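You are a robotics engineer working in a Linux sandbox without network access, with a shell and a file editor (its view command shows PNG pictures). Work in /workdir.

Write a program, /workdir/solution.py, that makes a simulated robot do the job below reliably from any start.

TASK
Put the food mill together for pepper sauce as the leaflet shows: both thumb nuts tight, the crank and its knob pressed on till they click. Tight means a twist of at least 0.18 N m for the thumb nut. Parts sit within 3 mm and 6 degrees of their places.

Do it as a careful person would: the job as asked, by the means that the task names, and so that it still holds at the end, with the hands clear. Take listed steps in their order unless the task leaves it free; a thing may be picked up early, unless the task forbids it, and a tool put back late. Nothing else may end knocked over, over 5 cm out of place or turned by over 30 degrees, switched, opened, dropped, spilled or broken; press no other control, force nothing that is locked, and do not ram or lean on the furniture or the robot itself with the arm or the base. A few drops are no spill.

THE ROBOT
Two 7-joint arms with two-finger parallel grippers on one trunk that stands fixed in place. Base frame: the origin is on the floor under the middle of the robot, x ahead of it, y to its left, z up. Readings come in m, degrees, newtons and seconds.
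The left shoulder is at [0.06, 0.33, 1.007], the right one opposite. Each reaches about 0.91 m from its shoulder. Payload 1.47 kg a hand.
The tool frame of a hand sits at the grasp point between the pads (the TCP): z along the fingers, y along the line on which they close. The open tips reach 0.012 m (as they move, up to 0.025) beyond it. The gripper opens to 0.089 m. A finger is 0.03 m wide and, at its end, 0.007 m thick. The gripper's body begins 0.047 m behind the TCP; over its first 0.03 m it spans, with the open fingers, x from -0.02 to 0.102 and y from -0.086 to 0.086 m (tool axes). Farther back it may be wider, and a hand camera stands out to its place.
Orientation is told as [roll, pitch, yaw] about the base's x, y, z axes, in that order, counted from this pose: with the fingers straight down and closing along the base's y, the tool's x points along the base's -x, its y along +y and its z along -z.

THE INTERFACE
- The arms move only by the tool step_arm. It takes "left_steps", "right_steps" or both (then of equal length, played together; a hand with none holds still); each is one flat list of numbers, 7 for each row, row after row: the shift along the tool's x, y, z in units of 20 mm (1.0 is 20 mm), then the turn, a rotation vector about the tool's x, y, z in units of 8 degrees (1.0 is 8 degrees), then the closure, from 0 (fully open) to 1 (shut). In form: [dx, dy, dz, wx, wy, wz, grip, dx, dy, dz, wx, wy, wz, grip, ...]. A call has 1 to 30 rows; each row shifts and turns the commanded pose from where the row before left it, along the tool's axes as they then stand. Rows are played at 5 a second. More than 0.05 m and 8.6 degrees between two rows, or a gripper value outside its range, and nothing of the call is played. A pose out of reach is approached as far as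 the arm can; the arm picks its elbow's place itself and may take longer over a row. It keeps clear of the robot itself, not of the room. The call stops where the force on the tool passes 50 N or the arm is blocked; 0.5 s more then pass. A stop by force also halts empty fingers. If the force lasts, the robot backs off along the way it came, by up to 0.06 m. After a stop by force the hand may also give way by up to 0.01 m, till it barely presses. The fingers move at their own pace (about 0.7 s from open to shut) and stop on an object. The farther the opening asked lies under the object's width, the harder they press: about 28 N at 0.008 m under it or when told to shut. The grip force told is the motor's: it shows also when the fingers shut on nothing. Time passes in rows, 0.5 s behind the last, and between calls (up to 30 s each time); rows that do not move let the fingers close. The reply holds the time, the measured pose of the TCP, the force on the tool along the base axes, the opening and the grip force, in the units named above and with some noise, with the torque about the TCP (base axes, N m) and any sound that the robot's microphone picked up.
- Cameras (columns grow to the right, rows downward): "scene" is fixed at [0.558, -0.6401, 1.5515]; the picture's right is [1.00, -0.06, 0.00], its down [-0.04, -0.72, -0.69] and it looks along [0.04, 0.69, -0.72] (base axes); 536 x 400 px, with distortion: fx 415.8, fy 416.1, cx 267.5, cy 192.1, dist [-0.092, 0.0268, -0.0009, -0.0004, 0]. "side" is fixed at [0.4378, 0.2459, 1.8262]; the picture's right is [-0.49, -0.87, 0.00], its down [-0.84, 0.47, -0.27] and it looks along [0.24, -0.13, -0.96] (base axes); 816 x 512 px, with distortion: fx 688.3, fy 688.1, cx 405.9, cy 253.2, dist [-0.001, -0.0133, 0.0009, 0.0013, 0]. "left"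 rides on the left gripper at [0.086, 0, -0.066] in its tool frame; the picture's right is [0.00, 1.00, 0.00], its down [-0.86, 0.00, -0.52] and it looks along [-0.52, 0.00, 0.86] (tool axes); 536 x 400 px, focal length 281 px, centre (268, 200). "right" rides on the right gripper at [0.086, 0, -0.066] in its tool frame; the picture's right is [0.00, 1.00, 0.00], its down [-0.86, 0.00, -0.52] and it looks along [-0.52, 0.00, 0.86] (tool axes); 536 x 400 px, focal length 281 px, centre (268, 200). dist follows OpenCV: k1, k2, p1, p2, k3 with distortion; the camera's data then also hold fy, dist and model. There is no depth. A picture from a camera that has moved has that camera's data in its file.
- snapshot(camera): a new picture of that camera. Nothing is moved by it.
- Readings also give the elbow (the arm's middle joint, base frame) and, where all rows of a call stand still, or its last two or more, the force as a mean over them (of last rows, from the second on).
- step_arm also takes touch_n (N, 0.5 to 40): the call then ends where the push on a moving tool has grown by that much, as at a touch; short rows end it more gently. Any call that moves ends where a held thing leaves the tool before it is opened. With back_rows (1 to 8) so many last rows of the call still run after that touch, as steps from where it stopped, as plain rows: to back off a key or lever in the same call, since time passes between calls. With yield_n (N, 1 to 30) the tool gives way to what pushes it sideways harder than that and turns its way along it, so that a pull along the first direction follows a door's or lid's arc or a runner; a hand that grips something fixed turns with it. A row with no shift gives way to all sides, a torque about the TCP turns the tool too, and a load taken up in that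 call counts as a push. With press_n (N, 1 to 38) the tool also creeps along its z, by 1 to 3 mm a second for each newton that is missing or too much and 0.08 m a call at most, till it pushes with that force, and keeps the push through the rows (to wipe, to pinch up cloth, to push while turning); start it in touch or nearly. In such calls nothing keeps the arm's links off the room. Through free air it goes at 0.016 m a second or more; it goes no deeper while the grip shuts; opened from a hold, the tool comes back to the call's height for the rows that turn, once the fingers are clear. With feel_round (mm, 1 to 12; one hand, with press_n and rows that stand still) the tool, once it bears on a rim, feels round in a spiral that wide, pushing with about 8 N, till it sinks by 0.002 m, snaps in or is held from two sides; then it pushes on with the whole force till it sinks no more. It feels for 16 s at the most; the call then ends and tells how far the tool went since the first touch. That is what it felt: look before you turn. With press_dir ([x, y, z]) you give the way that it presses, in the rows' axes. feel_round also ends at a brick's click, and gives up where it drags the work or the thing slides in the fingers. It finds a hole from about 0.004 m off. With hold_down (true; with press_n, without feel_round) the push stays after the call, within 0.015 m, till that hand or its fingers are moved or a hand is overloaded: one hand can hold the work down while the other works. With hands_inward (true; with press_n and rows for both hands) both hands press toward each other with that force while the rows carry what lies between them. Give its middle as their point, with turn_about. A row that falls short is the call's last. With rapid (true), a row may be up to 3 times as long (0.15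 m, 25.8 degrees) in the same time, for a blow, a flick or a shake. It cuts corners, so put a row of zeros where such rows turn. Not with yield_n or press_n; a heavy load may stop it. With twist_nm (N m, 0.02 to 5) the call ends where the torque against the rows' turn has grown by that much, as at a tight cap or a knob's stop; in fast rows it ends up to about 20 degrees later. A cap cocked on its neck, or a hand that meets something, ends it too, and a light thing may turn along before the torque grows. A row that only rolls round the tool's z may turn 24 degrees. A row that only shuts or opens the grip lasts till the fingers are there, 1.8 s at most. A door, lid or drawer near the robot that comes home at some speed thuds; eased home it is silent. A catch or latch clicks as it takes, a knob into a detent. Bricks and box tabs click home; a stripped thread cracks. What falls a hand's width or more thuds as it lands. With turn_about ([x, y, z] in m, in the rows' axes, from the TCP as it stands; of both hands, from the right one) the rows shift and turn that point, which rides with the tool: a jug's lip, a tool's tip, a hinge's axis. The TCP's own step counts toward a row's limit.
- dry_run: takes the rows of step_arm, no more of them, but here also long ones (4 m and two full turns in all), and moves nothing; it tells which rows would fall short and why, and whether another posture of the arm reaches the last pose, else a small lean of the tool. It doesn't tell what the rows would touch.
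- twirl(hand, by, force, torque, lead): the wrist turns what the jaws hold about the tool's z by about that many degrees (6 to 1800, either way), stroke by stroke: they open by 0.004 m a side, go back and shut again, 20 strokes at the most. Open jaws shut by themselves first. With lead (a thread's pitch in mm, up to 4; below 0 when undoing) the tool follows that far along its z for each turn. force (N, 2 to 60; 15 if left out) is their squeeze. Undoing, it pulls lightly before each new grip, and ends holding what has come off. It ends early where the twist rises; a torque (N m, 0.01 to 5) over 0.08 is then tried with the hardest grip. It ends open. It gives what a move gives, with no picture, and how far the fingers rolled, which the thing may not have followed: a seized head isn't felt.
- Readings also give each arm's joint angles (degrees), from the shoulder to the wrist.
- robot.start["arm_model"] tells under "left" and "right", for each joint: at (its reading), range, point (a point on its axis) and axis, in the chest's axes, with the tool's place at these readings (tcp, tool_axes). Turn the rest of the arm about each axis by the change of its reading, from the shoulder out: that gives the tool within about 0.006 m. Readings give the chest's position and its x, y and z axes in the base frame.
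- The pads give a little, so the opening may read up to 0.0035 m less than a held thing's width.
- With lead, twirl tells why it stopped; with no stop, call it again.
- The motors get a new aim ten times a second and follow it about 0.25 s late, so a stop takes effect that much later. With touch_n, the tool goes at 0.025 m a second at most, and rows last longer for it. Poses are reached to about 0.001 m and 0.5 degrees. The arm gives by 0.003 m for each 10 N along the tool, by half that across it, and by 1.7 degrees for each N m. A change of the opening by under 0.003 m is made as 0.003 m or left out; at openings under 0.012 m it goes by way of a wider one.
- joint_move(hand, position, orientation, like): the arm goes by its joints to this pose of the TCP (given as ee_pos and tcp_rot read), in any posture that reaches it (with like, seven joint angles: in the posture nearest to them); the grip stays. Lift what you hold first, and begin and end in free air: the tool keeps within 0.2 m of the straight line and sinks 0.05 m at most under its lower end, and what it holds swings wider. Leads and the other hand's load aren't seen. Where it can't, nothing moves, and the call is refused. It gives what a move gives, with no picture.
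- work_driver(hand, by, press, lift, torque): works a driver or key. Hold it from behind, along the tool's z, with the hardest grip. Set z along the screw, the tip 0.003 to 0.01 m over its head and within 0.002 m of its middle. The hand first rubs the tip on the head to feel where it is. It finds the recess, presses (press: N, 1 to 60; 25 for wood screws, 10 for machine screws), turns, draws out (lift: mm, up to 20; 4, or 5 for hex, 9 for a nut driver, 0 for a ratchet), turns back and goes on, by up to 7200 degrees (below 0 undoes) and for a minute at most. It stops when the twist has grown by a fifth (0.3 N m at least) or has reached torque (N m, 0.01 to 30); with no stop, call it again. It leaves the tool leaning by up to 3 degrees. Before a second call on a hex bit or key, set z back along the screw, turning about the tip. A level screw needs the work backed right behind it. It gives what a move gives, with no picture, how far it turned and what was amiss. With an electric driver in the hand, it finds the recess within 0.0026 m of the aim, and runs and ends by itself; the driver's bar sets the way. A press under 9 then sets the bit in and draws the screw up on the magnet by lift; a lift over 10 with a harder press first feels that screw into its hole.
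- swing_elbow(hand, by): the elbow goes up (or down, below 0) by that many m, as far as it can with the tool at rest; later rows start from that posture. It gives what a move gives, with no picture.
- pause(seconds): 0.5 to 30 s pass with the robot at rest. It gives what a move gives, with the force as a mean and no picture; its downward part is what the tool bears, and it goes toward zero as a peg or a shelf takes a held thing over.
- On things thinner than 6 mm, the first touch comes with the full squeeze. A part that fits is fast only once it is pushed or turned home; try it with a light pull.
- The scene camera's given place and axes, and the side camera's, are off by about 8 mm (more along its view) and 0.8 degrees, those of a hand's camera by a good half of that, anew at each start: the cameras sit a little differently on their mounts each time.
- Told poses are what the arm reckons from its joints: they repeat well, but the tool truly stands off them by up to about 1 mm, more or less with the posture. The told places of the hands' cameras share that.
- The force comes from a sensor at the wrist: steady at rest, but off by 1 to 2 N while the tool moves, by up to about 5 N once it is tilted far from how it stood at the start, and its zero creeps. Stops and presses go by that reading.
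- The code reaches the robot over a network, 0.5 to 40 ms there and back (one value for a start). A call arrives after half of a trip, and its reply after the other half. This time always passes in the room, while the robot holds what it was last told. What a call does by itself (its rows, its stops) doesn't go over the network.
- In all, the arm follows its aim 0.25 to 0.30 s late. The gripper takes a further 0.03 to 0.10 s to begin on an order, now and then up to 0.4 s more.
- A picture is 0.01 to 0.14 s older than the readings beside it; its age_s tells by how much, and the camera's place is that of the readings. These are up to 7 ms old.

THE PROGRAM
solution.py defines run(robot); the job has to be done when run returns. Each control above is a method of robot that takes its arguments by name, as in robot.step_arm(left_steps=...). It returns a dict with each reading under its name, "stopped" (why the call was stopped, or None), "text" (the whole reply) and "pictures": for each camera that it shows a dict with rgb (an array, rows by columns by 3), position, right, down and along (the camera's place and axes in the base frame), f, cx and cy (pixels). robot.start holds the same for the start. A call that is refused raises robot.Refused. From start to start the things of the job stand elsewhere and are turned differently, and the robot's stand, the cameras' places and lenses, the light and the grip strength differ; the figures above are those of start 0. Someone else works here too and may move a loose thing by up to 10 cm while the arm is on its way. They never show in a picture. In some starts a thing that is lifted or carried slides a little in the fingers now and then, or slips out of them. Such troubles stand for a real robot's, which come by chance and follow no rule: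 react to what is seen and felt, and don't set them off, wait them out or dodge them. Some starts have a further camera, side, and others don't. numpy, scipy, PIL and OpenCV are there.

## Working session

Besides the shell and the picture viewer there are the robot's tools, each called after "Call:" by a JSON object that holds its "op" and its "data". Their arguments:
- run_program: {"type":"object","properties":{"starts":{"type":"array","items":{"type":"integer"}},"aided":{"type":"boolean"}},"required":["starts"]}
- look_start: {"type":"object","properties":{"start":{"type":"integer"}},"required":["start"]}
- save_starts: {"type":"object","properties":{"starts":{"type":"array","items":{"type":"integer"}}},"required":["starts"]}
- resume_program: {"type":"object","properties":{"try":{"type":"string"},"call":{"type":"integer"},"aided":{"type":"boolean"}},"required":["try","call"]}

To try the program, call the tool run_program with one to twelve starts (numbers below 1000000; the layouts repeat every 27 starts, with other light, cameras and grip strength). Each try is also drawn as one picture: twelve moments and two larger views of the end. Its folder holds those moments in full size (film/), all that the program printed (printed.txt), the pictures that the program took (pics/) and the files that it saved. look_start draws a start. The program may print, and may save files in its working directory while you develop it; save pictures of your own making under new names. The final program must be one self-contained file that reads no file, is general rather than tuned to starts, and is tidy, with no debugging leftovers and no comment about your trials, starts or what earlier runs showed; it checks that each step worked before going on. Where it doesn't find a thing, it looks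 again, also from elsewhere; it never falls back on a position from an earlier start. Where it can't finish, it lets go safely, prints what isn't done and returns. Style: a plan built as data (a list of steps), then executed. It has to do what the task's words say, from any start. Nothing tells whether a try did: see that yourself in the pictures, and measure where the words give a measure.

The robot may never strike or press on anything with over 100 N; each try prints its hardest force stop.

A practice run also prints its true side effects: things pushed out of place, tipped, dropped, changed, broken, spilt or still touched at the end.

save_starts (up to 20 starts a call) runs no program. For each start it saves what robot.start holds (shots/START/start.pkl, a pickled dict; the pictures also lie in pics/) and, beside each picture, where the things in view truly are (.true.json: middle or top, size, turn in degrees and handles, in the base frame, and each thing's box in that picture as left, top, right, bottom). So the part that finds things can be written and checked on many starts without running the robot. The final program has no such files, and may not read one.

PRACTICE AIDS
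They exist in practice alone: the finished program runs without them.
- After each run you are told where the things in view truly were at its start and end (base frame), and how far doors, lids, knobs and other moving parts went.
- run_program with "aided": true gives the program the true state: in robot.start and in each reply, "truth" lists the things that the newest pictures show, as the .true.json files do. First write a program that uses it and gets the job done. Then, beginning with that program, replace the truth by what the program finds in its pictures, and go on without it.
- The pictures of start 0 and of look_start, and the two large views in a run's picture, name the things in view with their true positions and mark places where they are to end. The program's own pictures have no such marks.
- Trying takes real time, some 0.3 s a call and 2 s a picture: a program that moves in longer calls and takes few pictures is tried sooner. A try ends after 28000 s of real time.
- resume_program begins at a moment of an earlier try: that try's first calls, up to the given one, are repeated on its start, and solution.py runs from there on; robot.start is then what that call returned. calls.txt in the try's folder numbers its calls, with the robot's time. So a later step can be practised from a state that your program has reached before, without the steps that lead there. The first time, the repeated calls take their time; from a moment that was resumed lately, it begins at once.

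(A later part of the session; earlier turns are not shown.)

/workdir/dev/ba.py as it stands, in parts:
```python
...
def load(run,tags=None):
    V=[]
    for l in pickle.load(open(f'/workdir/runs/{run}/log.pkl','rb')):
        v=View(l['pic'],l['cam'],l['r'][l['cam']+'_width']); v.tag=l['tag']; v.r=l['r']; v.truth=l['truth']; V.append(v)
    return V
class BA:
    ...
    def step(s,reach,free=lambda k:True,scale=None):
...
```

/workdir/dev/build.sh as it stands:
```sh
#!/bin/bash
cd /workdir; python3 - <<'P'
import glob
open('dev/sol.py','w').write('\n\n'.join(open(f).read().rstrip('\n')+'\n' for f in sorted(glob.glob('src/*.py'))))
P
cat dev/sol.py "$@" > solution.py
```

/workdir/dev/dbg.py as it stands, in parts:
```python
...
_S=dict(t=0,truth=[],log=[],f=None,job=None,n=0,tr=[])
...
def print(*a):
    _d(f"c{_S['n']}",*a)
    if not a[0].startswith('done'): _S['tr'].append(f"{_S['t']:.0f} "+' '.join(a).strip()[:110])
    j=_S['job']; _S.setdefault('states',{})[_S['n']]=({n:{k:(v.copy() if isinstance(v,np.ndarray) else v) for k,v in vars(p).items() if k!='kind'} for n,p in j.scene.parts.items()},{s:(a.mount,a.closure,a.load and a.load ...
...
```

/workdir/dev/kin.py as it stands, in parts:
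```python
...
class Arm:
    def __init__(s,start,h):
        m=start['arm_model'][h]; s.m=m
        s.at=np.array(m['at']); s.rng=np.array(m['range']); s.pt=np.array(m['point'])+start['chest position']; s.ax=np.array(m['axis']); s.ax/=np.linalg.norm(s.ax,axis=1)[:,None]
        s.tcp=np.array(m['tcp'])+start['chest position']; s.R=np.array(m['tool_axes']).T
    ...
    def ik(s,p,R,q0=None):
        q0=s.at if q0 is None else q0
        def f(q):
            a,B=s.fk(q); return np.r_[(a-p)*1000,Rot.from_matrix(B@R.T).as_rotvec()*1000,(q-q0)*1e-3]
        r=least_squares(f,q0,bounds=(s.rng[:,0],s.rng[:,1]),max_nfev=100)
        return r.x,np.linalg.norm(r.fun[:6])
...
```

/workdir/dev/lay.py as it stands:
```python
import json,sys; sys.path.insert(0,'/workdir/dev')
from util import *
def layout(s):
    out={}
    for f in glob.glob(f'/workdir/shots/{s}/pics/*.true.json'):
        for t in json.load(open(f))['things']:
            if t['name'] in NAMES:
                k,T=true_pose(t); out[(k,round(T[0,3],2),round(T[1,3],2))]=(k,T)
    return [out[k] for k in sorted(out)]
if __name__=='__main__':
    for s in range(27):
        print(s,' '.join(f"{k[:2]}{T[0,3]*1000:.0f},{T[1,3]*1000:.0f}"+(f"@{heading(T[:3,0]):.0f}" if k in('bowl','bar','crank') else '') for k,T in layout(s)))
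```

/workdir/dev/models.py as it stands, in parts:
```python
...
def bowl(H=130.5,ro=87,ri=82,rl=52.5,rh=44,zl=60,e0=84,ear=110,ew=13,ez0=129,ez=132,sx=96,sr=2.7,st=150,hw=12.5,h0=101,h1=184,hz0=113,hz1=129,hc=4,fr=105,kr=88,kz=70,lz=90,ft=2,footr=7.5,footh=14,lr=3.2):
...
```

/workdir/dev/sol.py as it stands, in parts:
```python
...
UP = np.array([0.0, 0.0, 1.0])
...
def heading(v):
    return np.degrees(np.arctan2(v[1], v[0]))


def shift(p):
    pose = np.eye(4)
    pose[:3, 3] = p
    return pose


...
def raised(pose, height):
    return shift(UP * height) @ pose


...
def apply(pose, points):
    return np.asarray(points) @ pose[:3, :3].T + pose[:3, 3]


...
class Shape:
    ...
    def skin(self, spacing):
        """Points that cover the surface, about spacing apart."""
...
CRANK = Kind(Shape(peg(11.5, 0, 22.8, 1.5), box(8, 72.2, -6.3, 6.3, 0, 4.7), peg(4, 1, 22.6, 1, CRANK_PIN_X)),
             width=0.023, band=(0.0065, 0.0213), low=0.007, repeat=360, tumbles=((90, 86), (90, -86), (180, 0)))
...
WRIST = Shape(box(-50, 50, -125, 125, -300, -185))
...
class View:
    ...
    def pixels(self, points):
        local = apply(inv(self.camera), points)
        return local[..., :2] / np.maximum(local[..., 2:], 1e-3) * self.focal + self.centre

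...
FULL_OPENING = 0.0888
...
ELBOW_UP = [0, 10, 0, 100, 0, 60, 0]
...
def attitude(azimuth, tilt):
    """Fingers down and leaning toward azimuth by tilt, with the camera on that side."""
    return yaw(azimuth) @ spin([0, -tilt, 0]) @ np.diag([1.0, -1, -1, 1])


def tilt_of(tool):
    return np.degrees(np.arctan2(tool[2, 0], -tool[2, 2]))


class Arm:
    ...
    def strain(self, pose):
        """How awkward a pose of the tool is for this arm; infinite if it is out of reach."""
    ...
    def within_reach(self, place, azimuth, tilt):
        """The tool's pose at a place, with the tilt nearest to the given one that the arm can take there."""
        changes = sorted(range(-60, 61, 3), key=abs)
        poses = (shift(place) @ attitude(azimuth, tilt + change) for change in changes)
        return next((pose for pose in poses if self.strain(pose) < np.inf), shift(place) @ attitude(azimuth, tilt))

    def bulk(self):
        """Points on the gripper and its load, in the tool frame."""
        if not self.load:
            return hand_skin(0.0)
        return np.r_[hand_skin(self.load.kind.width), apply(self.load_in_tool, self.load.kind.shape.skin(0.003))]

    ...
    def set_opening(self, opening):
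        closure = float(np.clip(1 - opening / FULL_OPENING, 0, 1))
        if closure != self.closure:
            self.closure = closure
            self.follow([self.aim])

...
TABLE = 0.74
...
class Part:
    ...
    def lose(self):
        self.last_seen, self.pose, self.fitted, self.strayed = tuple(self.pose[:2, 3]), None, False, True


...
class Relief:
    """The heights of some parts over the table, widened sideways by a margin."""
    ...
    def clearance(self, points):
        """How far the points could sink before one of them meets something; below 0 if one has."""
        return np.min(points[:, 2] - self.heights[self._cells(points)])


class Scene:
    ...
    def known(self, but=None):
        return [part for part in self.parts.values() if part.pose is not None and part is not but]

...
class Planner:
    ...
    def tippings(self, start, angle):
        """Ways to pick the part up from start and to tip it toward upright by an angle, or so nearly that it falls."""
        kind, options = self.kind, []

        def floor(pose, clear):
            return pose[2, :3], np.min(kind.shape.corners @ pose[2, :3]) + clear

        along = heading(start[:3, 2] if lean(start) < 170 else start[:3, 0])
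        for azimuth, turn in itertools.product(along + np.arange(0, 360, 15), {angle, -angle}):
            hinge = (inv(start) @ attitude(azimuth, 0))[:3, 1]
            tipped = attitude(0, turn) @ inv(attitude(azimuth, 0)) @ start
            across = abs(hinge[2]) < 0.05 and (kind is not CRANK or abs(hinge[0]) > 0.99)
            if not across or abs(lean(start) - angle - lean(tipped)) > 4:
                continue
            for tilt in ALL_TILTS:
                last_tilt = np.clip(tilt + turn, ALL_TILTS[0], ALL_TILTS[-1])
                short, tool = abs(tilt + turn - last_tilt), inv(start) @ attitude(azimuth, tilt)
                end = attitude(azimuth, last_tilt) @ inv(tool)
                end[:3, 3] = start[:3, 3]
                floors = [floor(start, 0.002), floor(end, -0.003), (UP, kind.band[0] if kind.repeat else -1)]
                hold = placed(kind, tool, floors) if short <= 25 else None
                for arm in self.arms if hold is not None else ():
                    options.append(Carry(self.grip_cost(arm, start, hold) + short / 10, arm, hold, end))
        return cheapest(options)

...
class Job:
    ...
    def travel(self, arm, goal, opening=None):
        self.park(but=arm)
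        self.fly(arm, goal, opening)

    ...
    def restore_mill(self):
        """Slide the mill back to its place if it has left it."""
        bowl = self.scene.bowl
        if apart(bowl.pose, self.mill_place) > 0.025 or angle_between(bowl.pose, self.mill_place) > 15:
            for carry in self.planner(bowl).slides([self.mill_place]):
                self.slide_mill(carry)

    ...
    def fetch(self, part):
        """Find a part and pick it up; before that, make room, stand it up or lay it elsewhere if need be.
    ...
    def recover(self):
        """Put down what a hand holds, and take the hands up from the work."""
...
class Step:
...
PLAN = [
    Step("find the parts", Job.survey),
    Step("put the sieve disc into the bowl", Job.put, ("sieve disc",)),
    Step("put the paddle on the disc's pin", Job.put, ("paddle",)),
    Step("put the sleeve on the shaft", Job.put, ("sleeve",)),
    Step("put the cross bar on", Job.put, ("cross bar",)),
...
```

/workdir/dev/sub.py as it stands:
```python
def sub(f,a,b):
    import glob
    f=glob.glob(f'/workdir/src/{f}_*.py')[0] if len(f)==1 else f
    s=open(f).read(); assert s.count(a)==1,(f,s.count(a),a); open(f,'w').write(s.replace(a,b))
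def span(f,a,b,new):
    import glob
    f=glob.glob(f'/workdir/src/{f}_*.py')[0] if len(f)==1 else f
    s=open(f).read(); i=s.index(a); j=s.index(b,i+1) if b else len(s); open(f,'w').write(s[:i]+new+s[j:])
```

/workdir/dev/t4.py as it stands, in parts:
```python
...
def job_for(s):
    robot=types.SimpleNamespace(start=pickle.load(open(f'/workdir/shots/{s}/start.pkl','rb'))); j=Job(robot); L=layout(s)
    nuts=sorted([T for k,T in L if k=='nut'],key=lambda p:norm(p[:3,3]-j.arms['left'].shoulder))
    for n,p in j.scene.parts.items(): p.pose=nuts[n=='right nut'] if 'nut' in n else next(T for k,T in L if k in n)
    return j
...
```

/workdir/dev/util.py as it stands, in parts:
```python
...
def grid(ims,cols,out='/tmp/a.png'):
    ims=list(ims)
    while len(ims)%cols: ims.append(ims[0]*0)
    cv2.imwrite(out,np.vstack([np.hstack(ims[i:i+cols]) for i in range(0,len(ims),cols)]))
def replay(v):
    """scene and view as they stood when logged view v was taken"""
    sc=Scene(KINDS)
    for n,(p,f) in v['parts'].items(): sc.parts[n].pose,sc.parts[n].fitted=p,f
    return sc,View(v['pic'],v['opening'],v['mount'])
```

```bash
cd /workdir/dev; python3 - <<'P'
from sub import *
sub('e','''            across = abs(hinge[2]) < 0.05 and (kind is not CRANK or abs(hinge[0]) > 0.99)
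''','''            astride = kind is CRANK and abs(hinge[1]) > 0.99 and tipped[2, 0] > -0.1    # of the crank's arm
            across = abs(hinge[2]) < 0.05 and (kind is not CRANK or abs(hinge[0]) > 0.99 or astride)
''')
sub('e','''                floors = [floor(start, 0.002), floor(end, -0.003), (UP, kind.band[0] if kind.repeat else -1)]
''','''                floors = [floor(start, 0.002), floor(end, -0.003)]
                if kind.repeat and not astride:
                    floors.append((UP, kind.band[0]))
''')
P
cat > drop.py <<'E'


# ======== recovery test: lay parts down tumbled on purpose
def _tumble(job,name,near):
    part=job.scene.parts[name]; c=job.fetch(part); arm=c.arm
    rng=np.random.default_rng(int(_S['t']*10)+_S['n'])
    b=job.scene.bowl.pose[:3,3]; sg=1 if arm.side=='left' else -1
    rel=Relief(job.scene.known(but=part),0.012)
    for k in range(3000):
        p=[b[0]+rng.uniform(-.08,.06),b[1]+sg*(rng.uniform(.10,.135+k*2e-5) if near else rng.uniform(.2,.3)),TABLE+.065]
        g=shift(p)@attitude(heading(np.array(p)-arm.shoulder)+rng.uniform(-50,50),rng.choice([-35,65]))
        if arm.strain(g)<np.inf and arm.strain(raised(g,.15))<np.inf and rel.clearance(apply(g,np.r_[arm.bulk(),WRIST.skin(.02)]))>0 and p[0]>.62: break
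    job.travel(arm,g); arm.load=None; arm.set_opening(FULL_OPENING); part.lose()
def _rest(job,name):
    part=job.scene.parts[name]; job.fetch(part); job.recover(); job.restore_mill()
PLAN[1:]=[s for n in ('sleeve','right nut','crank','knob') for s in (Step('tumble '+n,_tumble,(n,0)),Step('tumble near '+n,_tumble,(n,1)),Step('rest '+n,_rest,(n,)))]+[PLAN[-1]]
ATTEMPTS=5
_co=carry_out
def carry_out(robot,job,step):
    if step.arguments and step.arguments[0] in _S.setdefault('dead',[]): return True
    if not _co(robot,job,step):
        print('FAILED',step.text); _S['dead']+=list(step.arguments[:1]); _co(robot,job,Step('let go',Job.recover))
    return True
E
cd ..; bash dev/build.sh dev/dbg.py dev/drop.py; cd dev; python3 t5.py 16 3 crank | grep " 180 \|Counter"; python3 t5.py 8 3 paddle "sieve disc" "cross bar"
```

```text
ok 8 crank 180 0 [ 0.68 -0.14] [  4 -22] r30>-35:L115 r-10>60:L20 0s
FAIL 25 crank 180 0 [ 0.69 -0.09] [  1 -18] 3s
Counter({'ok': 13, 'FAIL': 3})
FAIL 21 paddle 0 0 [0.67 0.16] [-1  6] 0s
FAIL 6 paddle 0 0 [0.68 0.21] [ 4 10] 0s
ok 17 cross bar 0 0 [0.7  0.07] [ 0 -3] slider[-4 12] 0s
ok 1 cross bar 0 0 [ 0.79 -0.03] [ 10 -12] 0s
ok 14 sieve disc 0 0 [0.57 0.36] [-14  25] 0s
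ok 6 paddle 0 0 [0.67 0.11] [3 1] 0s
ok 20 paddle 110 -54 [0.75 0.23] [ 9 13] slidel[ 0 -4] l25>25:L110 l-35>60:L15 2s
ok 17 sieve disc 0 0 [0.57 0.26] [-13  17] 0s
Counter({'ok': 6, 'FAIL': 2})
```

Call:
{"op": "run_program", "data": {"starts": [1,2], "aided": true}}

```text
start 1: the program crashed; ended at 633 s after 304 calls; force stops 0; side effects: none; picture: runs/020_start1/film.png
truly, at the start (base frame, m): food mill bowl middle [0.737, 0.095, 0.815], turned -89.0 degrees; sieve disc middle [0.587, 0.281, 0.751], turned 172.0 degrees; mill paddle middle [0.775, 0.315, 0.799], turned -115.0 degrees; spacer sleeve middle [0.673, 0.405, 0.751], turned -147.0 degrees; cross bar middle [0.665, -0.081, 0.748], turned -2.0 degrees; thumb nut middle [0.686, -0.211, 0.748], turned -180.0 degrees; thumb nut middle [0.624, -0.204, 0.748], turned -158.0 degrees; mill crank middle [0.742, -0.217, 0.751], turned -69.0 degrees; crank knob middle [0.651, -0.13, 0.759], turned -178.0 degrees
truly, at the end (base frame, m): food mill bowl middle [0.737, 0.095, 0.815], turned -89.0 degrees; sieve disc middle [0.587, 0.281, 0.751], turned 172.0 degrees; mill paddle middle [0.775, 0.315, 0.799], turned -115.0 degrees; spacer sleeve middle [0.67, 0.329, 0.751], turned 65.0 degrees; cross bar middle [0.665, -0.081, 0.748], turned -2.0 degrees; thumb nut middle [0.789, -0.151, 0.748], turned 11.0 degrees; thumb nut middle [0.624, -0.204, 0.748], turned -158.0 degrees; mill crank middle [0.744, -0.109, 0.759], turned -54.0 degrees; crank knob middle [0.651, -0.13, 0.759], turned -178.0 degrees; gift box left front ear middle [0.57, -0.551, 0.741], turned to -0.0 degrees (shut 90.0, open 0.0); gift box left inner wall middle [0.649, -0.479, 0.741], turned to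 -0.0 degrees (shut 90.0, open 0.0); rubber bung middle [0.618, 0.549, 0.753], turned 180.0 degrees; gift box left wall top middle [0.649, -0.51, 0.741], turned to -0.0 degrees (shut 90.0, open 0.0); gift box left outer wall middle [0.649, -0.541, 0.741], turned to -0.0 degrees (shut 90.0, open 0.0); airlock cap middle [0.713, 0.564, 0.748], turned 180.0 degrees; gift box front wall middle [0.569, -0.661, 0.741], turned to 0.0 degrees (shut 90.0, open 0.0)
truly, parts that move: gift box left front ear turns from 90 (shut) to 0 (open) degrees: -0 at the start, -0 to -0 on the way, -0 at the end; gift box left inner wall turns from 90 (shut) to 0 (open) degrees: -0 at the start, -0 to -0 on the way, -0 at the end; gift box left wall top turns from 90 (shut) to 0 (open) degrees: -0 at the start, -0 to -0 on the way, -0 at the end; gift box left outer wall turns from 90 (shut) to 0 (open) degrees: -0 at the start, -0 to -0 on the way, -0 at the end; gift box front wall turns from 90 (shut) to 0 (open) degrees: 0 at the start, 0 to 0 on the way, 0 at the end; gift box left back ear turns from 90 (shut) to 0 (open) degrees: 0 at the start, 0 to 0 on the way, 0 at the end; gift box left lid wing turns from 90 (shut) to 0 (open) degrees: 0 at the start, 0 to 0 on the way, 0 at the end
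92 trouble: the sleeve needs another grip
100 trouble: the sleeve needs another grip
174 trouble: the sleeve needs another grip
456 trouble: no hand gets at the crank where it lies
496 trouble: no hand gets at the crank where it lies
535 trouble: no hand gets at the crank where it lies
574 trouble: no hand gets at the crank where it lies
613 trouble: no hand gets at the crank where it lies
613 FAILED tumble near crank cpu 201s
Traceback (most recent call last):
  File "solution.py", line 1568, in run
    _run0(_R(robot))
    ~~~~~^^^^^^^^^^^
  File "solution.py", line 1499, in run
    if not carry_out(robot, job, step):
           ~~~~~~~~~^^^^^^^^^^^^^^^^^^
  File "solution.py", line 1599, in carry_out
    if not _co(robot,job,step):
           ~~~^^^^^^^^^^^^^^^^
  File "solution.py", line 1485, in carry_out
    step.action(job, *step.arguments)
    ~~~~~~~~~~~^^^^^^^^^^^^^^^^^^^^^^
  File "solution.py", line 1583, in _tumble
    part=job.scene.parts[name]; c=job.fetch(part); arm=c.arm
                                  ~~~~~~~~~^^^^^^
  File "solution.py", line 1309, in fetch
    carry = self.next_move(part)
  File "solution.py", line 1280, in next_move
    planner, goal, twist = self.planner(part), self.seat_pose(part, part.pose), SEATS[part.name].twist
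                                               ~~~~~~~~~~~~~~^^^^^^^^^^^^^^^^^
  File "solution.py", line 1159, in seat_pose
    place = apply(self.scene.parts[seat.base].pose, np.array(seat.at) * MM) - UP * part.sunk
            ~~~~~^^^^^^^^^^^^^^^^^^^^^^^^^^^^^^^^^^^^^^^^^^^^^^^^^^^^^^^^^^
  File "solution.py", line 60, in apply
    return np.asarray(points) @ pose[:3, :3].T + pose[:3, 3]
                                ~~~~^^^^^^^^
TypeError: 'NoneType' object is not subscriptable

start 2: the program crashed; ended at 887 s after 421 calls; force stops 0; side effects: none; picture: runs/020_start2/film.png
truly, at the start (base frame, m): food mill bowl middle [0.709, 0.099, 0.815], turned -91.0 degrees; sieve disc middle [0.598, 0.289, 0.751], turned 169.0 degrees; mill paddle middle [0.772, 0.312, 0.799], turned -66.0 degrees; spacer sleeve middle [0.696, 0.413, 0.751], turned -170.0 degrees; cross bar middle [0.667, -0.058, 0.748], turned 2.0 degrees; thumb nut middle [0.547, -0.125, 0.748], turned 158.0 degrees; thumb nut middle [0.633, -0.171, 0.748], turned -164.0 degrees; mill crank middle [0.728, -0.225, 0.751], turned -124.0 degrees; crank knob middle [0.711, -0.131, 0.759], turned 159.0 degrees; jar lid middle [0.598, 0.659, 0.757], turned -180.0 degrees; rubber bung middle [0.618, 0.549, 0.753], turned -180.0 degrees
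truly, at the end (base frame, m): food mill bowl middle [0.706, 0.093, 0.815], turned -90.0 degrees; sieve disc middle [0.598, 0.289, 0.751], turned 169.0 degrees; mill paddle middle [0.772, 0.312, 0.799], turned -66.0 degrees; spacer sleeve middle [0.73, 0.21, 0.751], turned -106.0 degrees; cross bar middle [0.67, -0.06, 0.748], turned 0.0 degrees; thumb nut middle [0.548, -0.124, 0.748], turned 169.0 degrees; thumb nut middle [0.67, -0.181, 0.748], turned 141.0 degrees; mill crank middle [0.687, -0.087, 0.759], turned 58.0 degrees; crank knob middle [0.709, -0.127, 0.759], turned 161.0 degrees; gift box left front ear middle [0.571, -0.55, 0.741], turned to -0.0 degrees (shut 90.0, open 0.0); gift box left inner wall middle [0.649, -0.479, 0.741], turned to -0.0 degrees (shut 90.0, open 0.0); rubber bung middle [0.618, 0.549, 0.753], turned -180.0 degrees; gift box left wall top middle [0.649, -0.51, 0.741], turned to -0.0 degrees (shut 90.0, open 0.0); gift box left outer wall middle [0.649, -0.541, 0.741], turned to -0.0 degrees (shut 90.0, open 0.0); airlock cap middle [0.713, 0.564, 0.748], turned 180.0 degrees; gift box front wall middle [0.569, -0.661, 0.741], turned to 0.0 degrees (shut 90.0, open 0.0)
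truly, parts that move: gift box left front ear turns from 90 (shut) to 0 (open) degrees: -0 at the start, -0 to -0 on the way, -0 at the end; gift box left inner wall turns from 90 (shut) to 0 (open) degrees: -0 at the start, -0 to -0 on the way, -0 at the end; gift box left wall top turns from 90 (shut) to 0 (open) degrees: -0 at the start, -0 to -0 on the way, -0 at the end; gift box left outer wall turns from 90 (shut) to 0 (open) degrees: -0 at the start, -0 to -0 on the way, -0 at the end; gift box front wall turns from 90 (shut) to 0 (open) degrees: 0 at the start, 0 to 0 on the way, 0 at the end; gift box left back ear turns from 90 (shut) to 0 (open) degrees: 0 at the start, 0 to 0 on the way, 0 at the end; gift box left lid wing turns from 90 (shut) to 0 (open) degrees: 0 at the start, 0 to 0 on the way, 0 at the end
98 trouble: the fingers didn't get hold of the sleeve
107 trouble: the sleeve needs another grip
174 trouble: the sleeve needs another grip
499 trouble: the right arm doesn't reach its aim
533 trouble: the right arm doesn't reach its aim
567 trouble: the right arm doesn't reach its aim
654 trouble: the crank needs another grip
741 trouble: no hand gets at the crank where it lies
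784 trouble: no hand gets at the crank where it lies
825 trouble: no hand gets at the crank where it lies
865 trouble: no hand gets at the crank where it lies
865 FAILED rest crank cpu 274s
Traceback (most recent call last):
  File "solution.py", line 1568, in run
    _run0(_R(robot))
    ~~~~~^^^^^^^^^^^
  File "solution.py", line 1499, in run
    if not carry_out(robot, job, step):
           ~~~~~~~~~^^^^^^^^^^^^^^^^^^
  File "solution.py", line 1599, in carry_out
    if not _co(robot,job,step):
           ~~~^^^^^^^^^^^^^^^^
  File "solution.py", line 1485, in carry_out
    step.action(job, *step.arguments)
    ~~~~~~~~~~~^^^^^^^^^^^^^^^^^^^^^^
  File "solution.py", line 1583, in _tumble
    part=job.scene.parts[name]; c=job.fetch(part); arm=c.arm
                                  ~~~~~~~~~^^^^^^
  File "solution.py", line 1309, in fetch
    carry = self.next_move(part)
  File "solution.py", line 1280, in next_move
    planner, goal, twist = self.planner(part), self.seat_pose(part, part.pose), SEATS[part.name].twist
                                               ~~~~~~~~~~~~~~^^^^^^^^^^^^^^^^^
  File "solution.py", line 1159, in seat_pose
    place = apply(self.scene.parts[seat.base].pose, np.array(seat.at) * MM) - UP * part.sunk
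            ~~~~~^^^^^^^^^^^^^^^^^^^^^^^^^^^^^^^^^^^^^^^^^^^^^^^^^^^^^^^^^^
  File "solution.py", line 60, in apply
    return np.asarray(points) @ pose[:3, :3].T + pose[:3, 3]
                                ~~~~^^^^^^^^
TypeError: 'NoneType' object is not subscriptable
```

```bash
cd /workdir; for s in 1 2; do echo == $s; sed -n '/done: find/,/FAILED/p' runs/020_start$s/dbg.txt | grep -v "touch_n': 6" | sed 's/ [0-9.]*s$//; s/stopped in row//; s/ (.* hand)//; s/track_//; s/ Mz.* w / w /' | cut -c1-125 | head -95; done
```

```text
== 1
22 c15 done: find the parts
22 take sleeve left tilt15>15 az0>0 from[674 404 740] to[776 315 785] lean0>0 cost0.0
54   v5 loose sleeve q0.92/1.00 e[-0.2 -0.5 -0.1]
63 c25 done: tumble sleeve
79   v10 spot sleeve q0.69/1.00 e[0.6 -0.1 -0.5] lean90.0/90
79 take sleeve left tilt30>-35 az-45>60 from[679 301 750] to[671 303 745] lean90>25 cost2.6
92   v11 loose sleeve q0.80/1.00 e[0.0 -0.8 -0.5] lean90.0/90
92 c42   trouble: the sleeve needs another grip
96 take sleeve left tilt-10>-10 az-44>-44 from[679 301 750] to[676 295 750] lean90>90 cost0.3
100   v12 loose sleeve q0.90/1.00 e[-0.6 -0.2 -0.6] lean90.0/90
100 c47   trouble: the sleeve needs another grip
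106 take sleeve left tilt-15>60 az-43>-43 from[662 316 750] to[698 421 746] lean90>15 cost3.7
109   v13 loose sleeve q0.91/1.00 e[-0.8 -0.7 -0.7] lean90.0/90
124   c58 l {'touch_n': 4} [687.8 430.5 765.7] F [0.7 -0.2 0.1] w 0.0204 28.0  6: touch
126   v14 loose sleeve q0.81/1.00 e[0.6 -1.0 -0.0] lean0.0/180
126 take sleeve left tilt15>15 az2>2 from[699 418 740] to[776 315 785] lean0>0 cost0.0
132   v15 loose sleeve q0.90/1.00 e[0.2 -0.6 -0.0] lean0.0/180
143 c70 done: tumble near sleeve
160   v20 spot sleeve q0.71/1.00 e[0.2 0.4 -0.5] lean90.0/90
160 take sleeve left tilt-10>-10 az-30>-45 from[692 310 750] to[676 295 750] lean90>90 cost0.4
174   v21 loose sleeve q0.82/1.00 e[-1.0 0.2 -0.6] lean90.0/90
174 c87   trouble: the sleeve needs another grip
180 take sleeve left tilt-10>60 az-30>-60 from[671 321 750] to[668 332 747] lean90>20 cost3.9
182   v22 loose sleeve q0.84/1.00 e[-0.5 0.2 -0.7] lean90.0/90
195   c98 l {'touch_n': 4} [662.8 344.6 765.8] F [0.3 0.2 0.2] w 0.0208 27.8  6: touch
197   v23 loose sleeve q0.86/1.00 e[-0.5 -0.9 -0.0]
197 take sleeve left tilt15>15 az0>0 from[668 333 740] to[776 315 785] lean0>0 cost0.0
204   v24 loose sleeve q0.90/1.00 e[-0.7 -0.7 -0.1]
214   c110 l {'touch_n': 4} [673.5 329.5 771.6] F [0.2 0.3 0.1] w 0.0208 27.8  6: touch
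216   v25 loose sleeve q0.87/1.00 e[-0.3 0.0 -0.1]
219 c114 done: rest sleeve
219 take right nut right tilt15>15 az15>45 from[686 -211 740] to[690 -3 887] lean0>0 cost0.4
228   v26 loose right nut q0.99/1.00 e[1.0 0.7 -0.1]
237 c124 done: tumble right nut
256   v31 spot right nut q0.83/1.00 at[729 -143 756] yaw180 lean180.0
256 take right nut right tilt55>-35 az90>150 from[729 -143 756] to[784 -146 757] lean180>90 cost3.2
272   v32 loose right nut q0.87/1.00 at[729 -143 756] yaw180 lean180.0
285   c147 r {'touch_n': 4} [773.8 -139.5 768.8] F [0.4 0.2 0.2] w 0.026 27.8  6: touch
287   v33 loose right nut q0.84/1.00 e[0.3 0.8 -0.9] lean90.0/90
287 take right nut right tilt30>30 az-30>-30 from[783 -147 753] to[694 -236 753] lean90>90 cost0.5
300   c151 r {} [774.8 -142.8 932.0] F [0.7 -0.1 0.5] w 0.0404 0.1 right hand out of reach, approached as far as the arm can:
308   v34 loose right nut q0.87/1.00 e[1.2 -0.1 -0.9] lean90.0/90
319   c161 r {'touch_n': 4} [699.3 -239.4 771.6] F [0.3 0.1 -0.1] w 0.026 28.0  6: touch
321   v35 loose right nut q0.85/1.00 e[1.2 0.1 -0.9] lean90.0/90
321 take right nut right tilt-10>60 az-30>-45 from[694 -237 753] to[698 -238 747] lean90>20 cost3.7
328   v36 loose right nut q0.83/1.00 e[1.1 0.3 -0.9] lean90.0/90
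343   c173 r {'touch_n': 4} [691.4 -231.0 765.3] F [1.2 0.4 0.1] w 0.0264 28.1  6: touch
345   v37 loose right nut q0.90/1.00 e[1.1 -0.3 -0.1]
345 take right nut right tilt15>15 az-0>45 from[701 -238 740] to[690 -3 887] lean0>0 cost0.6
353   v38 loose right nut q1.00/1.00 e[1.6 0.0 -0.1]
364 c184 done: tumble near right nut
390   v43 spot right nut q0.97/1.00 e[0.3 0.1 -0.1]
390 take right nut right tilt35>35 az75>60 from[744 -43 740] to[690 -3 887] lean0>0 cost2.8
406   v44 loose right nut q0.92/1.00 e[0.5 0.9 -0.1]
418   c210 r {'touch_n': 4} [788.9 -153.2 771.8] F [1.1 0.4 -1.5] w 0.0268 27.8  6: touch
420   v45 loose right nut q0.88/1.00 e[1.0 0.3 -0.1]
424 c215 done: rest right nut
424 take crank right tilt15>15 az37>16 from[732 -188 740] to[666 -81 774] lean0>0 cost0.3
430   v46 loose crank q0.68/0.84 e[0.9 0.5 0.4] a0.1
439 c225 done: tumble crank
456   v51 spot crank q0.83/0.93 e[1.4 0.1 -7.6] a0.8 lean180.0/12
456 c238   trouble: no hand gets at the crank where it lies
496   v56 spot crank q0.81/0.92 e[1.7 0.7 -7.6] a0.7 lean180.0/12
496 c254   trouble: no hand gets at the crank where it lies
535   v61 spot crank q0.86/0.92 e[1.2 0.5 -7.6] a-1.5 lean180.0/12
535 c270   trouble: no hand gets at the crank where it lies
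574   v66 spot crank q0.78/0.92 e[1.9 0.6 -7.6] a0.7 lean180.0/12
574 c286   trouble: no hand gets at the crank where it lies
613   v71 spot crank q0.78/0.90 e[0.9 0.5 -7.6] a-1.6 lean180.0/12
613 c302   trouble: no hand gets at the crank where it lies
613 c302 FAILED tumble near crank
== 2
23 c15 done: find the parts
23 take sleeve left tilt15>15 az0>0 from[696 413 740] to[773 313 785] lean0>0 cost0.0
55   v5 loose sleeve q0.93/1.00 e[0.4 0.4 -0.0]
63 c24 done: tumble sleeve
79   v10 spot sleeve q0.91/1.00 at[653 393 740] yaw0 lean0.0
79 take sleeve left tilt15>15 az0>0 from[653 393 740] to[773 313 785] lean0>0 cost0.0
92   v11 loose sleeve q0.87/1.00 at[652 393 740] yaw0 lean0.0
98 c45   trouble: the fingers didn't get hold of the sleeve
103 take sleeve left tilt15>15 az0>0 from[652 393 740] to[773 313 785] lean0>0 cost0.0
107   v12 loose sleeve q0.89/1.00 e[0.1 -0.4 -0.0] lean0.0/180
107 c52   trouble: the sleeve needs another grip
111 take sleeve left tilt15>15 az15>15 from[672 442 740] to[773 313 785] lean0>0 cost0.1
114   v13 loose sleeve q0.93/1.00 e[0.1 -0.3 -0.0] lean0.0/180
124 c62 done: tumble near sleeve
141   v18 spot sleeve q0.84/1.00 e[0.6 -0.4 -0.5] lean90.0/90
151   v19 mill bowl q0.83/0.45 e[-1.9 0.1 -0.2] a-0.1
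160   c83 r {'touch_n': 15} [655.9 -46.1 876.5] F [-1.3 3.4 1.0] w 0.0255 27.8
163   v20 mill bowl q0.87/0.37 e[-1.3 0.5 -0.2] a-0.2
163 take sleeve left tilt-5>-5 az43>-62 from[737 202 750] to[704 233 750] lean90>90 cost2.6
174   v21 loose sleeve q0.90/1.00 e[-0.0 -0.0 -0.6] lean90.0/90
174 c91   trouble: the sleeve needs another grip
179 take sleeve left tilt-5>60 az44>-61 from[720 187 750] to[728 213 748] lean90>25 cost3.7
182   v22 loose sleeve q0.86/1.00 e[0.1 0.1 -0.6] lean90.0/90
198   c102 l {'touch_n': 4} [722.9 223.3 765.6] F [-2.0 3.2 0.2] w 0.0205 28.2  6: touch
200   v23 loose sleeve q0.94/1.00 at[725 217 740] yaw-61 lean0.0
200 take sleeve left tilt20>20 az-76>-16 from[725 217 740] to[773 313 785] lean0>0 cost2.0
206   v24 loose sleeve q0.91/1.00 at[725 218 740] yaw-61 lean0.0
218   c115 l {'touch_n': 4} [730.6 207.0 772.5] F [-0.9 0.5 1.2] w 0.0207 27.8  6: touch
220   v25 loose sleeve q0.92/1.00 e[-0.5 -0.6 -0.0] lean0.0/180
227   v26 mill bowl q0.67/0.34 e[-0.9 0.1 -0.3] a-0.5
234   c126 l {'touch_n': 15} [657.2 -12.4 878.2] F [-2.3 4.3 1.2] w 0.0255 28.7  8: touch
236   v27 mill bowl q0.73/0.29 e[-1.3 -0.4 -0.2] a-0.2
236 c129 done: rest sleeve
236 take right nut right tilt15>15 az15>45 from[633 -172 740] to[657 -3 887] lean0>0 cost0.4
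246   v28 loose right nut q0.92/1.00 e[0.3 -0.8 -0.1]
255 c140 done: tumble right nut
273   v33 spot right nut q0.89/0.93 e[-0.2 0.3 -0.1]
273 take right nut right tilt15>15 az-45>45 from[729 -148 740] to[657 -3 887] lean0>0 cost1.8
289   v34 loose right nut q0.93/0.94 e[-0.5 -0.0 -0.1]
304 c164 done: tumble near right nut
331   v39 spot right nut q0.68/0.76 e[-0.9 -1.1 -0.8] lean90.0/90
331 take right nut right tilt60>60 az68>68 from[816 -41 753] to[668 -187 753] lean90>90 cost1.8
350   v40 loose right nut q0.64/1.00 e[-0.6 0.2 -0.9] lean90.0/90
364   c194 r {'touch_n': 4} [668.3 -185.5 766.4] F [1.5 0.3 0.8] w 0.0269 27.8  6: touch
366   v41 loose right nut q0.68/1.00 e[-0.3 0.9 -0.8] lean90.0/90
366 take right nut right tilt-15>60 az68>68 from[665 -185 753] to[669 -182 746] lean90>15 cost1.8
375   v42 loose right nut q0.88/1.00 e[-1.2 0.5 -0.8] lean90.0/90
394   c205 r {'touch_n': 4} [665.2 -192.7 766.1] F [1.6 0.1 0.4] w 0.0265 27.7  6: touch
396   v43 loose right nut q0.88/1.00 e[-0.5 0.6 -0.0]
396 take right nut right tilt15>15 az8>53 from[668 -180 740] to[657 -3 887] lean0>0 cost0.5
405   v44 loose right nut q0.95/1.00 e[-0.4 0.5 -0.1]
415   c217 r {'touch_n': 4} [675.5 -179.8 771.1] F [0.3 0.5 -0.5] w 0.0265 27.9  6: touch
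417   v45 loose right nut q0.97/1.00 e[0.3 -0.1 -0.1]
422 c222 done: rest right nut
422 take crank right tilt25>25 az41>75 from[745 -199 740] to[667 -58 774] lean0>0 cost2.0
427   v46 loose crank q0.66/1.00 e[0.2 0.4 0.4] a0.9
438 c233 done: tumble crank
456   v51 spot crank q0.80/0.99 e[1.1 -0.7 0.4] a-0.2
456 take crank right tilt25>25 az-28>45 from[562 -139 740] to[667 -58 774] lean0>0 cost6.2
482   v52 loose crank q0.65/0.57 e[0.6 -0.8 0.4] a0.5
498   c258 r {} [618.0 -18.3 894.7] F [-0.4 0.1 -1.1] w 0.0223 27.8 right hand out of reach, approached as far as the arm can
498   c259 r {} [617.4 -19.3 893.5] F [-0.4 0.7 -1.0] w 0.0223 27.7 right hand out of reach, approached as far as the arm can
499   c260 r {} [617.7 -19.4 891.1] F [-0.3 0.4 -1.1] w 0.0223 28.1 right hand out of reach, approached as far as the arm can
499 c260   trouble: the right arm doesn't reach its aim
505   c263 r {'touch_n': 4} [604.6 -123.2 776.3] F [0.6 0.6 0.2] w 0.0223 27.8  6: touch
508   v53 loose crank q0.80/0.56 e[-0.7 0.5 0.4] a-1.9
515 take crank right tilt25>25 az86>75 from[604 -124 740] to[667 -58 774] lean0>0 cost2.7
518   v54 loose crank q0.84/1.00 e[-0.2 0.7 0.3] a0.0
532   c277 r {} [683.4 -74.3 882.8] F [-0.2 0.6 -0.7] w 0.0221 28.4 right hand out of reach, approached as far as the arm can
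532   c278 r {} [682.0 -73.1 880.3] F [-0.1 0.8 -0.8] w 0.0221 28.2 right hand out of reach, approached as far as the arm can
533   c279 r {} [681.5 -73.6 878.8] F [-0.3 0.7 -1.1] w 0.0221 27.9 right hand out of reach, approached as far as the arm can
533 c279   trouble: the right arm doesn't reach its aim
539   c282 r {'touch_n': 4} [613.6 -122.8 775.8] F [0.6 1.0 0.7] w 0.0221 28.4  6: touch
541   v55 loose crank q0.78/1.00 e[-0.2 0.4 0.3] a0.5
548 take crank right tilt25>25 az68>75 from[613 -123 740] to[667 -58 774] lean0>0 cost2.2
551   v56 loose crank q0.80/1.00 e[-0.7 0.2 0.3] a0.4
566   c295 r {} [662.5 -24.4 912.1] F [-0.1 1.1 -1.4] w 0.0223 27.6 right hand out of reach, approached as far as the arm can
566   c296 r {} [662.5 -24.8 911.3] F [0.2 0.8 -1.5] w 0.0223 27.8 right hand out of reach, approached as far as the arm can:
567   c297 r {} [661.2 -25.1 910.2] F [0.1 0.8 -1.0] w 0.0223 28.2 right hand out of reach, approached as far as the arm can:
567 c297   trouble: the right arm doesn't reach its aim
573   c299 r {'touch_n': 4} [615.9 -122.7 776.4] F [0.8 1.1 0.3] w 0.0223 27.9  7: touch
575   v57 loose crank q0.76/1.00 e[-0.4 0.4 0.3] a0.3
583 take crank right tilt25>25 az63>75 from[616 -123 740] to[667 -58 774] lean0>0 cost2.1
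586   v58 loose crank q0.78/1.00 e[-0.4 0.4 0.3] a0.3
601 c313 done: tumble near crank
628   v63 spot crank q0.57/0.76 e[-1.5 2.0 -10.6] a-2.1 lean0.0/18
628 take crank right tilt35>35 az80>120 from[597 -23 740] to[667 -58 774] lean0>0 cost6.0
654   v64 loose crank q0.73/0.80 e[0.1 0.6 -10.6] a2.1 lean180.0/18
654 c335   trouble: the crank needs another grip
662 take crank left tilt50>-35 az54>-171 from[597 -23 763] to[631 -122 758] lean180>95 cost3.1
674   v65 loose crank q0.66/0.74 e[1.0 1.4 -10.6] a1.6 lean180.0/18
694   c349 l {'touch_n': 4} [626.0 -123.0 768.7] F [1.1 1.0 -0.5] w 0.0232 27.7  6: touch
697   v66 loose crank q0.22/1.00 e[-32.7 -28.5 22.9] a119.2 lean90.0/11
741   v71 spot crank q0.65/1.00 e[-0.3 -2.3 -7.6] a0.2 lean180.0/11
741 c369   trouble: no hand gets at the crank where it lies
```

```bash
cd /workdir; grep -h "out of reach" runs/020_start*/dbg.txt runs/019*/dbg.txt | cut -c1-330 | awk 'NR==1||NR%3==2'; cd dev; python3 - <<'P'
from util import *
st=pickle.load(open('/workdir/shots/1/start.pkl','rb'))
for s in('left','right'): print(s,st['arm_model'][s]['range'])
ims=[]
for r,i in ((1,5),(1,15),(1,24),(2,5),(2,13),(2,25),(1,12),(1,13),(1,22),(2,21),(1,14),(1,23)):
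    v=pickle.load(open(f'/workdir/runs/020_start{r}/log.pkl','rb'))[i]; sc,view=replay(v); t=[t for t in v['truth'] if 'sleeve' in t['name']][0]
    u=view.pixels(np.array(t['centre'])); im=cv2.getRectSubPix(np.ascontiguousarray(v['pic']['rgb'][:,:,::-1]),(70,70),tuple(map(float,u)))
    im=cv2.resize(im,None,fx=3.5,fy=3.5,interpolation=cv2.INTER_CUBIC); im=(255*(im/255)**.7).astype(np.uint8); cv2.putText(im,f"{r}/{i} t{t['tilt']}",(3,15),0,.5,(0,255,255),1); ims.append(im)
grid(ims,6)
P
cat kin.py | head -50
```

```text
300   c151 r {} [774.8 -142.8 932.0] F [0.7 -0.1 0.5] Mz -0.06 w 0.0404 0.1 right hand out of reach, approached as far as the arm can: row 12 (row 12: the arm is stretched; short by 0.001 m and 6.0 degrees)
498   c258 r {} [618.0 -18.3 894.7] F [-0.4 0.1 -1.1] Mz 0.01 w 0.0223 27.8 right hand out of reach, approached as far as the arm can: row 2 (row 2: the arm is stretched; short by 0.017 m and 3.0 degrees)
532   c277 r {} [683.4 -74.3 882.8] F [-0.2 0.6 -0.7] Mz 0.03 w 0.0221 28.4 right hand out of reach, approached as far as the arm can: row 1 (row 1: the arm is stretched; short by 0.004 m and 1.0 degrees)
566   c295 r {} [662.5 -24.4 912.1] F [-0.1 1.1 -1.4] Mz 0.03 w 0.0223 27.6 right hand out of reach, approached as far as the arm can: row 2 (row 2: the arm is stretched; short by 0.016 m and 4.0 degrees)
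left [[-175.0, 175.0], [-116.0, 118.0], [-175.0, 175.0], [-3.0, 181.0], [-175.0, 175.0], [-95.0, 178.0], [-175.0, 175.0]]
right [[-175.0, 175.0], [-116.0, 118.0], [-175.0, 175.0], [-3.0, 181.0], [-175.0, 175.0], [-95.0, 178.0], [-175.0, 175.0]]
import numpy as np, pickle
from scipy.spatial.transform import Rotation as Rot
from scipy.optimize import least_squares
R0=np.diag([-1.,1,-1])
def rpy(r): return Rot.from_euler('xyz',r,degrees=True).as_matrix()@R0
class Arm:
    def __init__(s,start,h):
        m=start['arm_model'][h]; s.m=m
        s.at=np.array(m['at']); s.rng=np.array(m['range']); s.pt=np.array(m['point'])+start['chest position']; s.ax=np.array(m['axis']); s.ax/=np.linalg.norm(s.ax,axis=1)[:,None]
        s.tcp=np.array(m['tcp'])+start['chest position']; s.R=np.array(m['tool_axes']).T
    def fk(s,q):
        R=np.eye(3); t=np.zeros(3)
        Rs=Rot.from_rotvec(s.ax*np.radians(q-s.at)[:,None]).as_matrix()
        for i in range(7):
            t=t+R@(s.pt[i]-Rs[i]@s.pt[i]); R=R@Rs[i]
        return R@s.tcp+t,R@s.R
    def ik(s,p,R,q0=None):
        q0=s.at if q0 is None else q0
        def f(q):
            a,B=s.fk(q); return np.r_[(a-p)*1000,Rot.from_matrix(B@R.T).as_rotvec()*1000,(q-q0)*1e-3]
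        r=least_squares(f,q0,bounds=(s.rng[:,0],s.rng[:,1]),max_nfev=100)
        return r.x,np.linalg.norm(r.fun[:6])
if __name__=='__main__':
    st=pickle.load(open('/workdir/shots/0/start.pkl','rb'))
    A=Arm(st,'left')
    print(np.linalg.norm(np.diff(A.pt,axis=0),axis=1),np.linalg.norm(A.tcp-A.pt[-1]))
    for z in(.75,.85,.9,.95,1.0,1.05):
        for tilt in (0,10,20,30,45):
            for r in np.arange(.6,1,.01):
                q,e=A.ik(np.array([.06+r,.33,z]),rpy([0,-tilt,0]))
                if e>.5: break
            print(z,tilt,round(r-.01,2),end=' | ')
        print()
```

View /tmp/a.png

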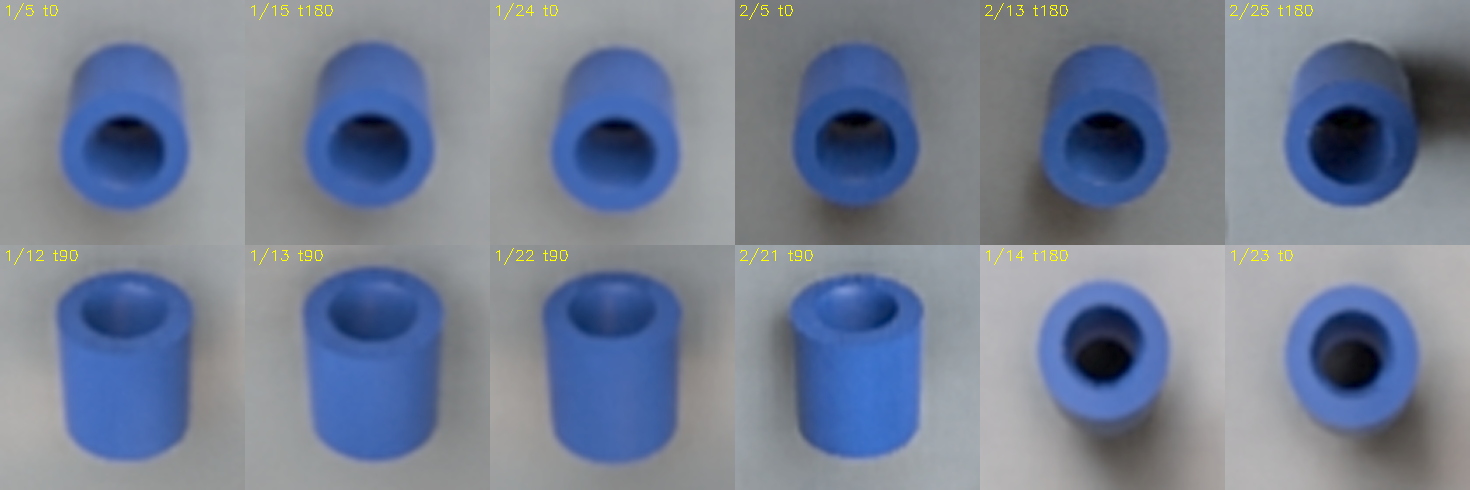

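```bash
cd /workdir/dev; python3 - <<'P'
from t4 import *
import kin
st=pickle.load(open('/workdir/shots/2/start.pkl','rb')); j=job_for(2); a=j.arms['right']; K=kin.Arm(st,'right'); print(a.shoulder, st['chest axes'])
print(K.pt,K.ax,K.at)
for p in ([.63,-.012,.895],[.686,-.072,.883],[.676,-.017,.912]):
  for daz in(-50,0,50):
    for tilt in(-35,65):
      T=a.within_reach(p,heading(np.array(p)-a.shoulder)+daz,tilt); q,e=K.ik(T[:3,3],T[:3,:3],np.array(ELBOW_UP,float))
      print(p,daz,round(tilt_of(T)),round(a.strain(T),1),round(e,1),q.round())
P
grep -n "c25[5-9]\|c27[4-8]" ../runs/020_start2/dbg.txt | cut -c1-250; sed -n 254,260p ../runs/020_start2/calls.txt
```

```text
[ 0.06 -0.33  1.01] [[1.0, 0.0, 0.0], [0.0, 1.0, 0.0], [0.0, 0.0, 1.0]]
[[ 0.06 -0.33  1.01]
 [ 0.06 -0.33  1.01]
 [ 0.01 -0.39  1.29]
 [ 0.05 -0.36  1.3 ]
 [ 0.32 -0.15  1.37]
 [ 0.32 -0.15  1.37]
 [ 0.38 -0.1   1.28]] [[ 0.    0.    1.  ]
 [-0.76  0.65  0.  ]
 [-0.18 -0.21  0.96]
 [-0.62  0.78  0.05]
 [ 0.78  0.62 -0.02]
 [-0.62  0.78  0.  ]
 [-0.    0.   -1.  ]] [  49.12  -16.22  -11.08  107.     -3.04   88.99 -141.48]
[0.63, -0.012, 0.895] -50 -17 2.3 0.0 [23. 58.  5. 40.  8. 94. 46.]
[0.63, -0.012, 0.895] -50 65 1.4 0.0 [ 40.  31.   4. 105. -90.  56. 129.]
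[0.63, -0.012, 0.895] 0 -11 1.8 0.0 [26. 58.  9. 40. -8. 94.  3.]
[0.63, -0.012, 0.895] 0 29 0.0 0.0 [ 21.  24.   8. 110.  -9.  18.   6.]
[0.63, -0.012, 0.895] 50 -17 2.3 0.0 [ 32.  58.   5.  39. -16.  95. -44.]
[0.63, -0.012, 0.895] 50 65 1.4 0.0 [ -26.   43.   52.  106.   62.   30. -122.]
[0.686, -0.072, 0.883] -50 -8 1.9 0.0 [20. 56.  1. 45.  5. 84. 47.]
[0.686, -0.072, 0.883] -50 65 1.4 0.0 [ 38.  36.  -3.  98. -88.  53. 128.]
[0.686, -0.072, 0.883] 0 -5 1.4 0.0 [21. 56.  4. 46. -4. 83.  1.]
[0.686, -0.072, 0.883] 0 32 0.0 0.0 [ 18.  28.   5. 107.  -7.  13.   5.]
[0.686, -0.072, 0.883] 50 -8 1.9 0.0 [ 22.  56.   7.  45. -12.  84. -45.]
[0.686, -0.072, 0.883] 50 65 1.4 0.0 [ -28.   47.   49.  100.   59.   30. -120.]
[0.676, -0.017, 0.912] -50 -2 2.1 0.0 [27. 55. -1. 43.  2. 83. 49.]
[0.676, -0.017, 0.912] -50 65 1.3 0.0 [ 40.  35.  -1.  95. -86.  54. 123.]
[0.676, -0.017, 0.912] 0 -2 1.8 0.0 [23. 57. 11. 39. -9. 86.  3.]
[0.676, -0.017, 0.912] 0 35 0.0 0.0 [ 21.  27.   6. 105.  -8.  13.   6.]
[0.676, -0.017, 0.912] 50 -2 2.1 0.0 [ 22.  56.  13.  43. -12.  84. -46.]
[0.676, -0.017, 0.912] 50 65 1.3 0.0 [ -25.   49.   54.   98.   50.   29. -112.]
83:491   c255 r {'touch_n': 6} [561.5 -139.1 776.4] F [0.0 0.5 -0.5] Mz -0.03 w 0.0375 0.2
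84:498   c258 r {} [618.0 -18.3 894.7] F [-0.4 0.1 -1.1] Mz 0.01 w 0.0223 27.8 right hand out of reach, approached as far as the arm can: row 2 (row 2: the arm is stretched; short by 0.017 m and 3.0 degrees)
85:498   c259 r {} [617.4 -19.3 893.5] F [-0.4 0.7 -1.0] Mz 0.03 w 0.0223 27.7 right hand out of reach, approached as far as the arm can: row 1 (row 1: the arm is stretched; short by 0.017 m and 3.0 degrees)
92:527   c274 r {'touch_n': 6} [604.1 -123.1 776.0] F [0.5 1.0 -0.1] Mz 0.03 w 0.0368 0.1
93:532   c277 r {} [683.4 -74.3 882.8] F [-0.2 0.6 -0.7] Mz 0.03 w 0.0221 28.4 right hand out of reach, approached as far as the arm can: row 1 (row 1: the arm is stretched; short by 0.004 m and 1.0 degrees)
94:532   c278 r {} [682.0 -73.1 880.3] F [-0.1 0.8 -0.8] Mz 0.01 w 0.0221 28.2 right hand out of reach, approached as far as the arm can: row 1 (row 1: the arm is stretched; short by 0.018 m and 5.0 degrees)
254 488.9 s step_arm
255 490.6 s step_arm
256 491.6 s step_arm
257 496.3 s step_arm
258 497.5 s step_arm
259 498.3 s step_arm
260 499.0 s step_arm
```

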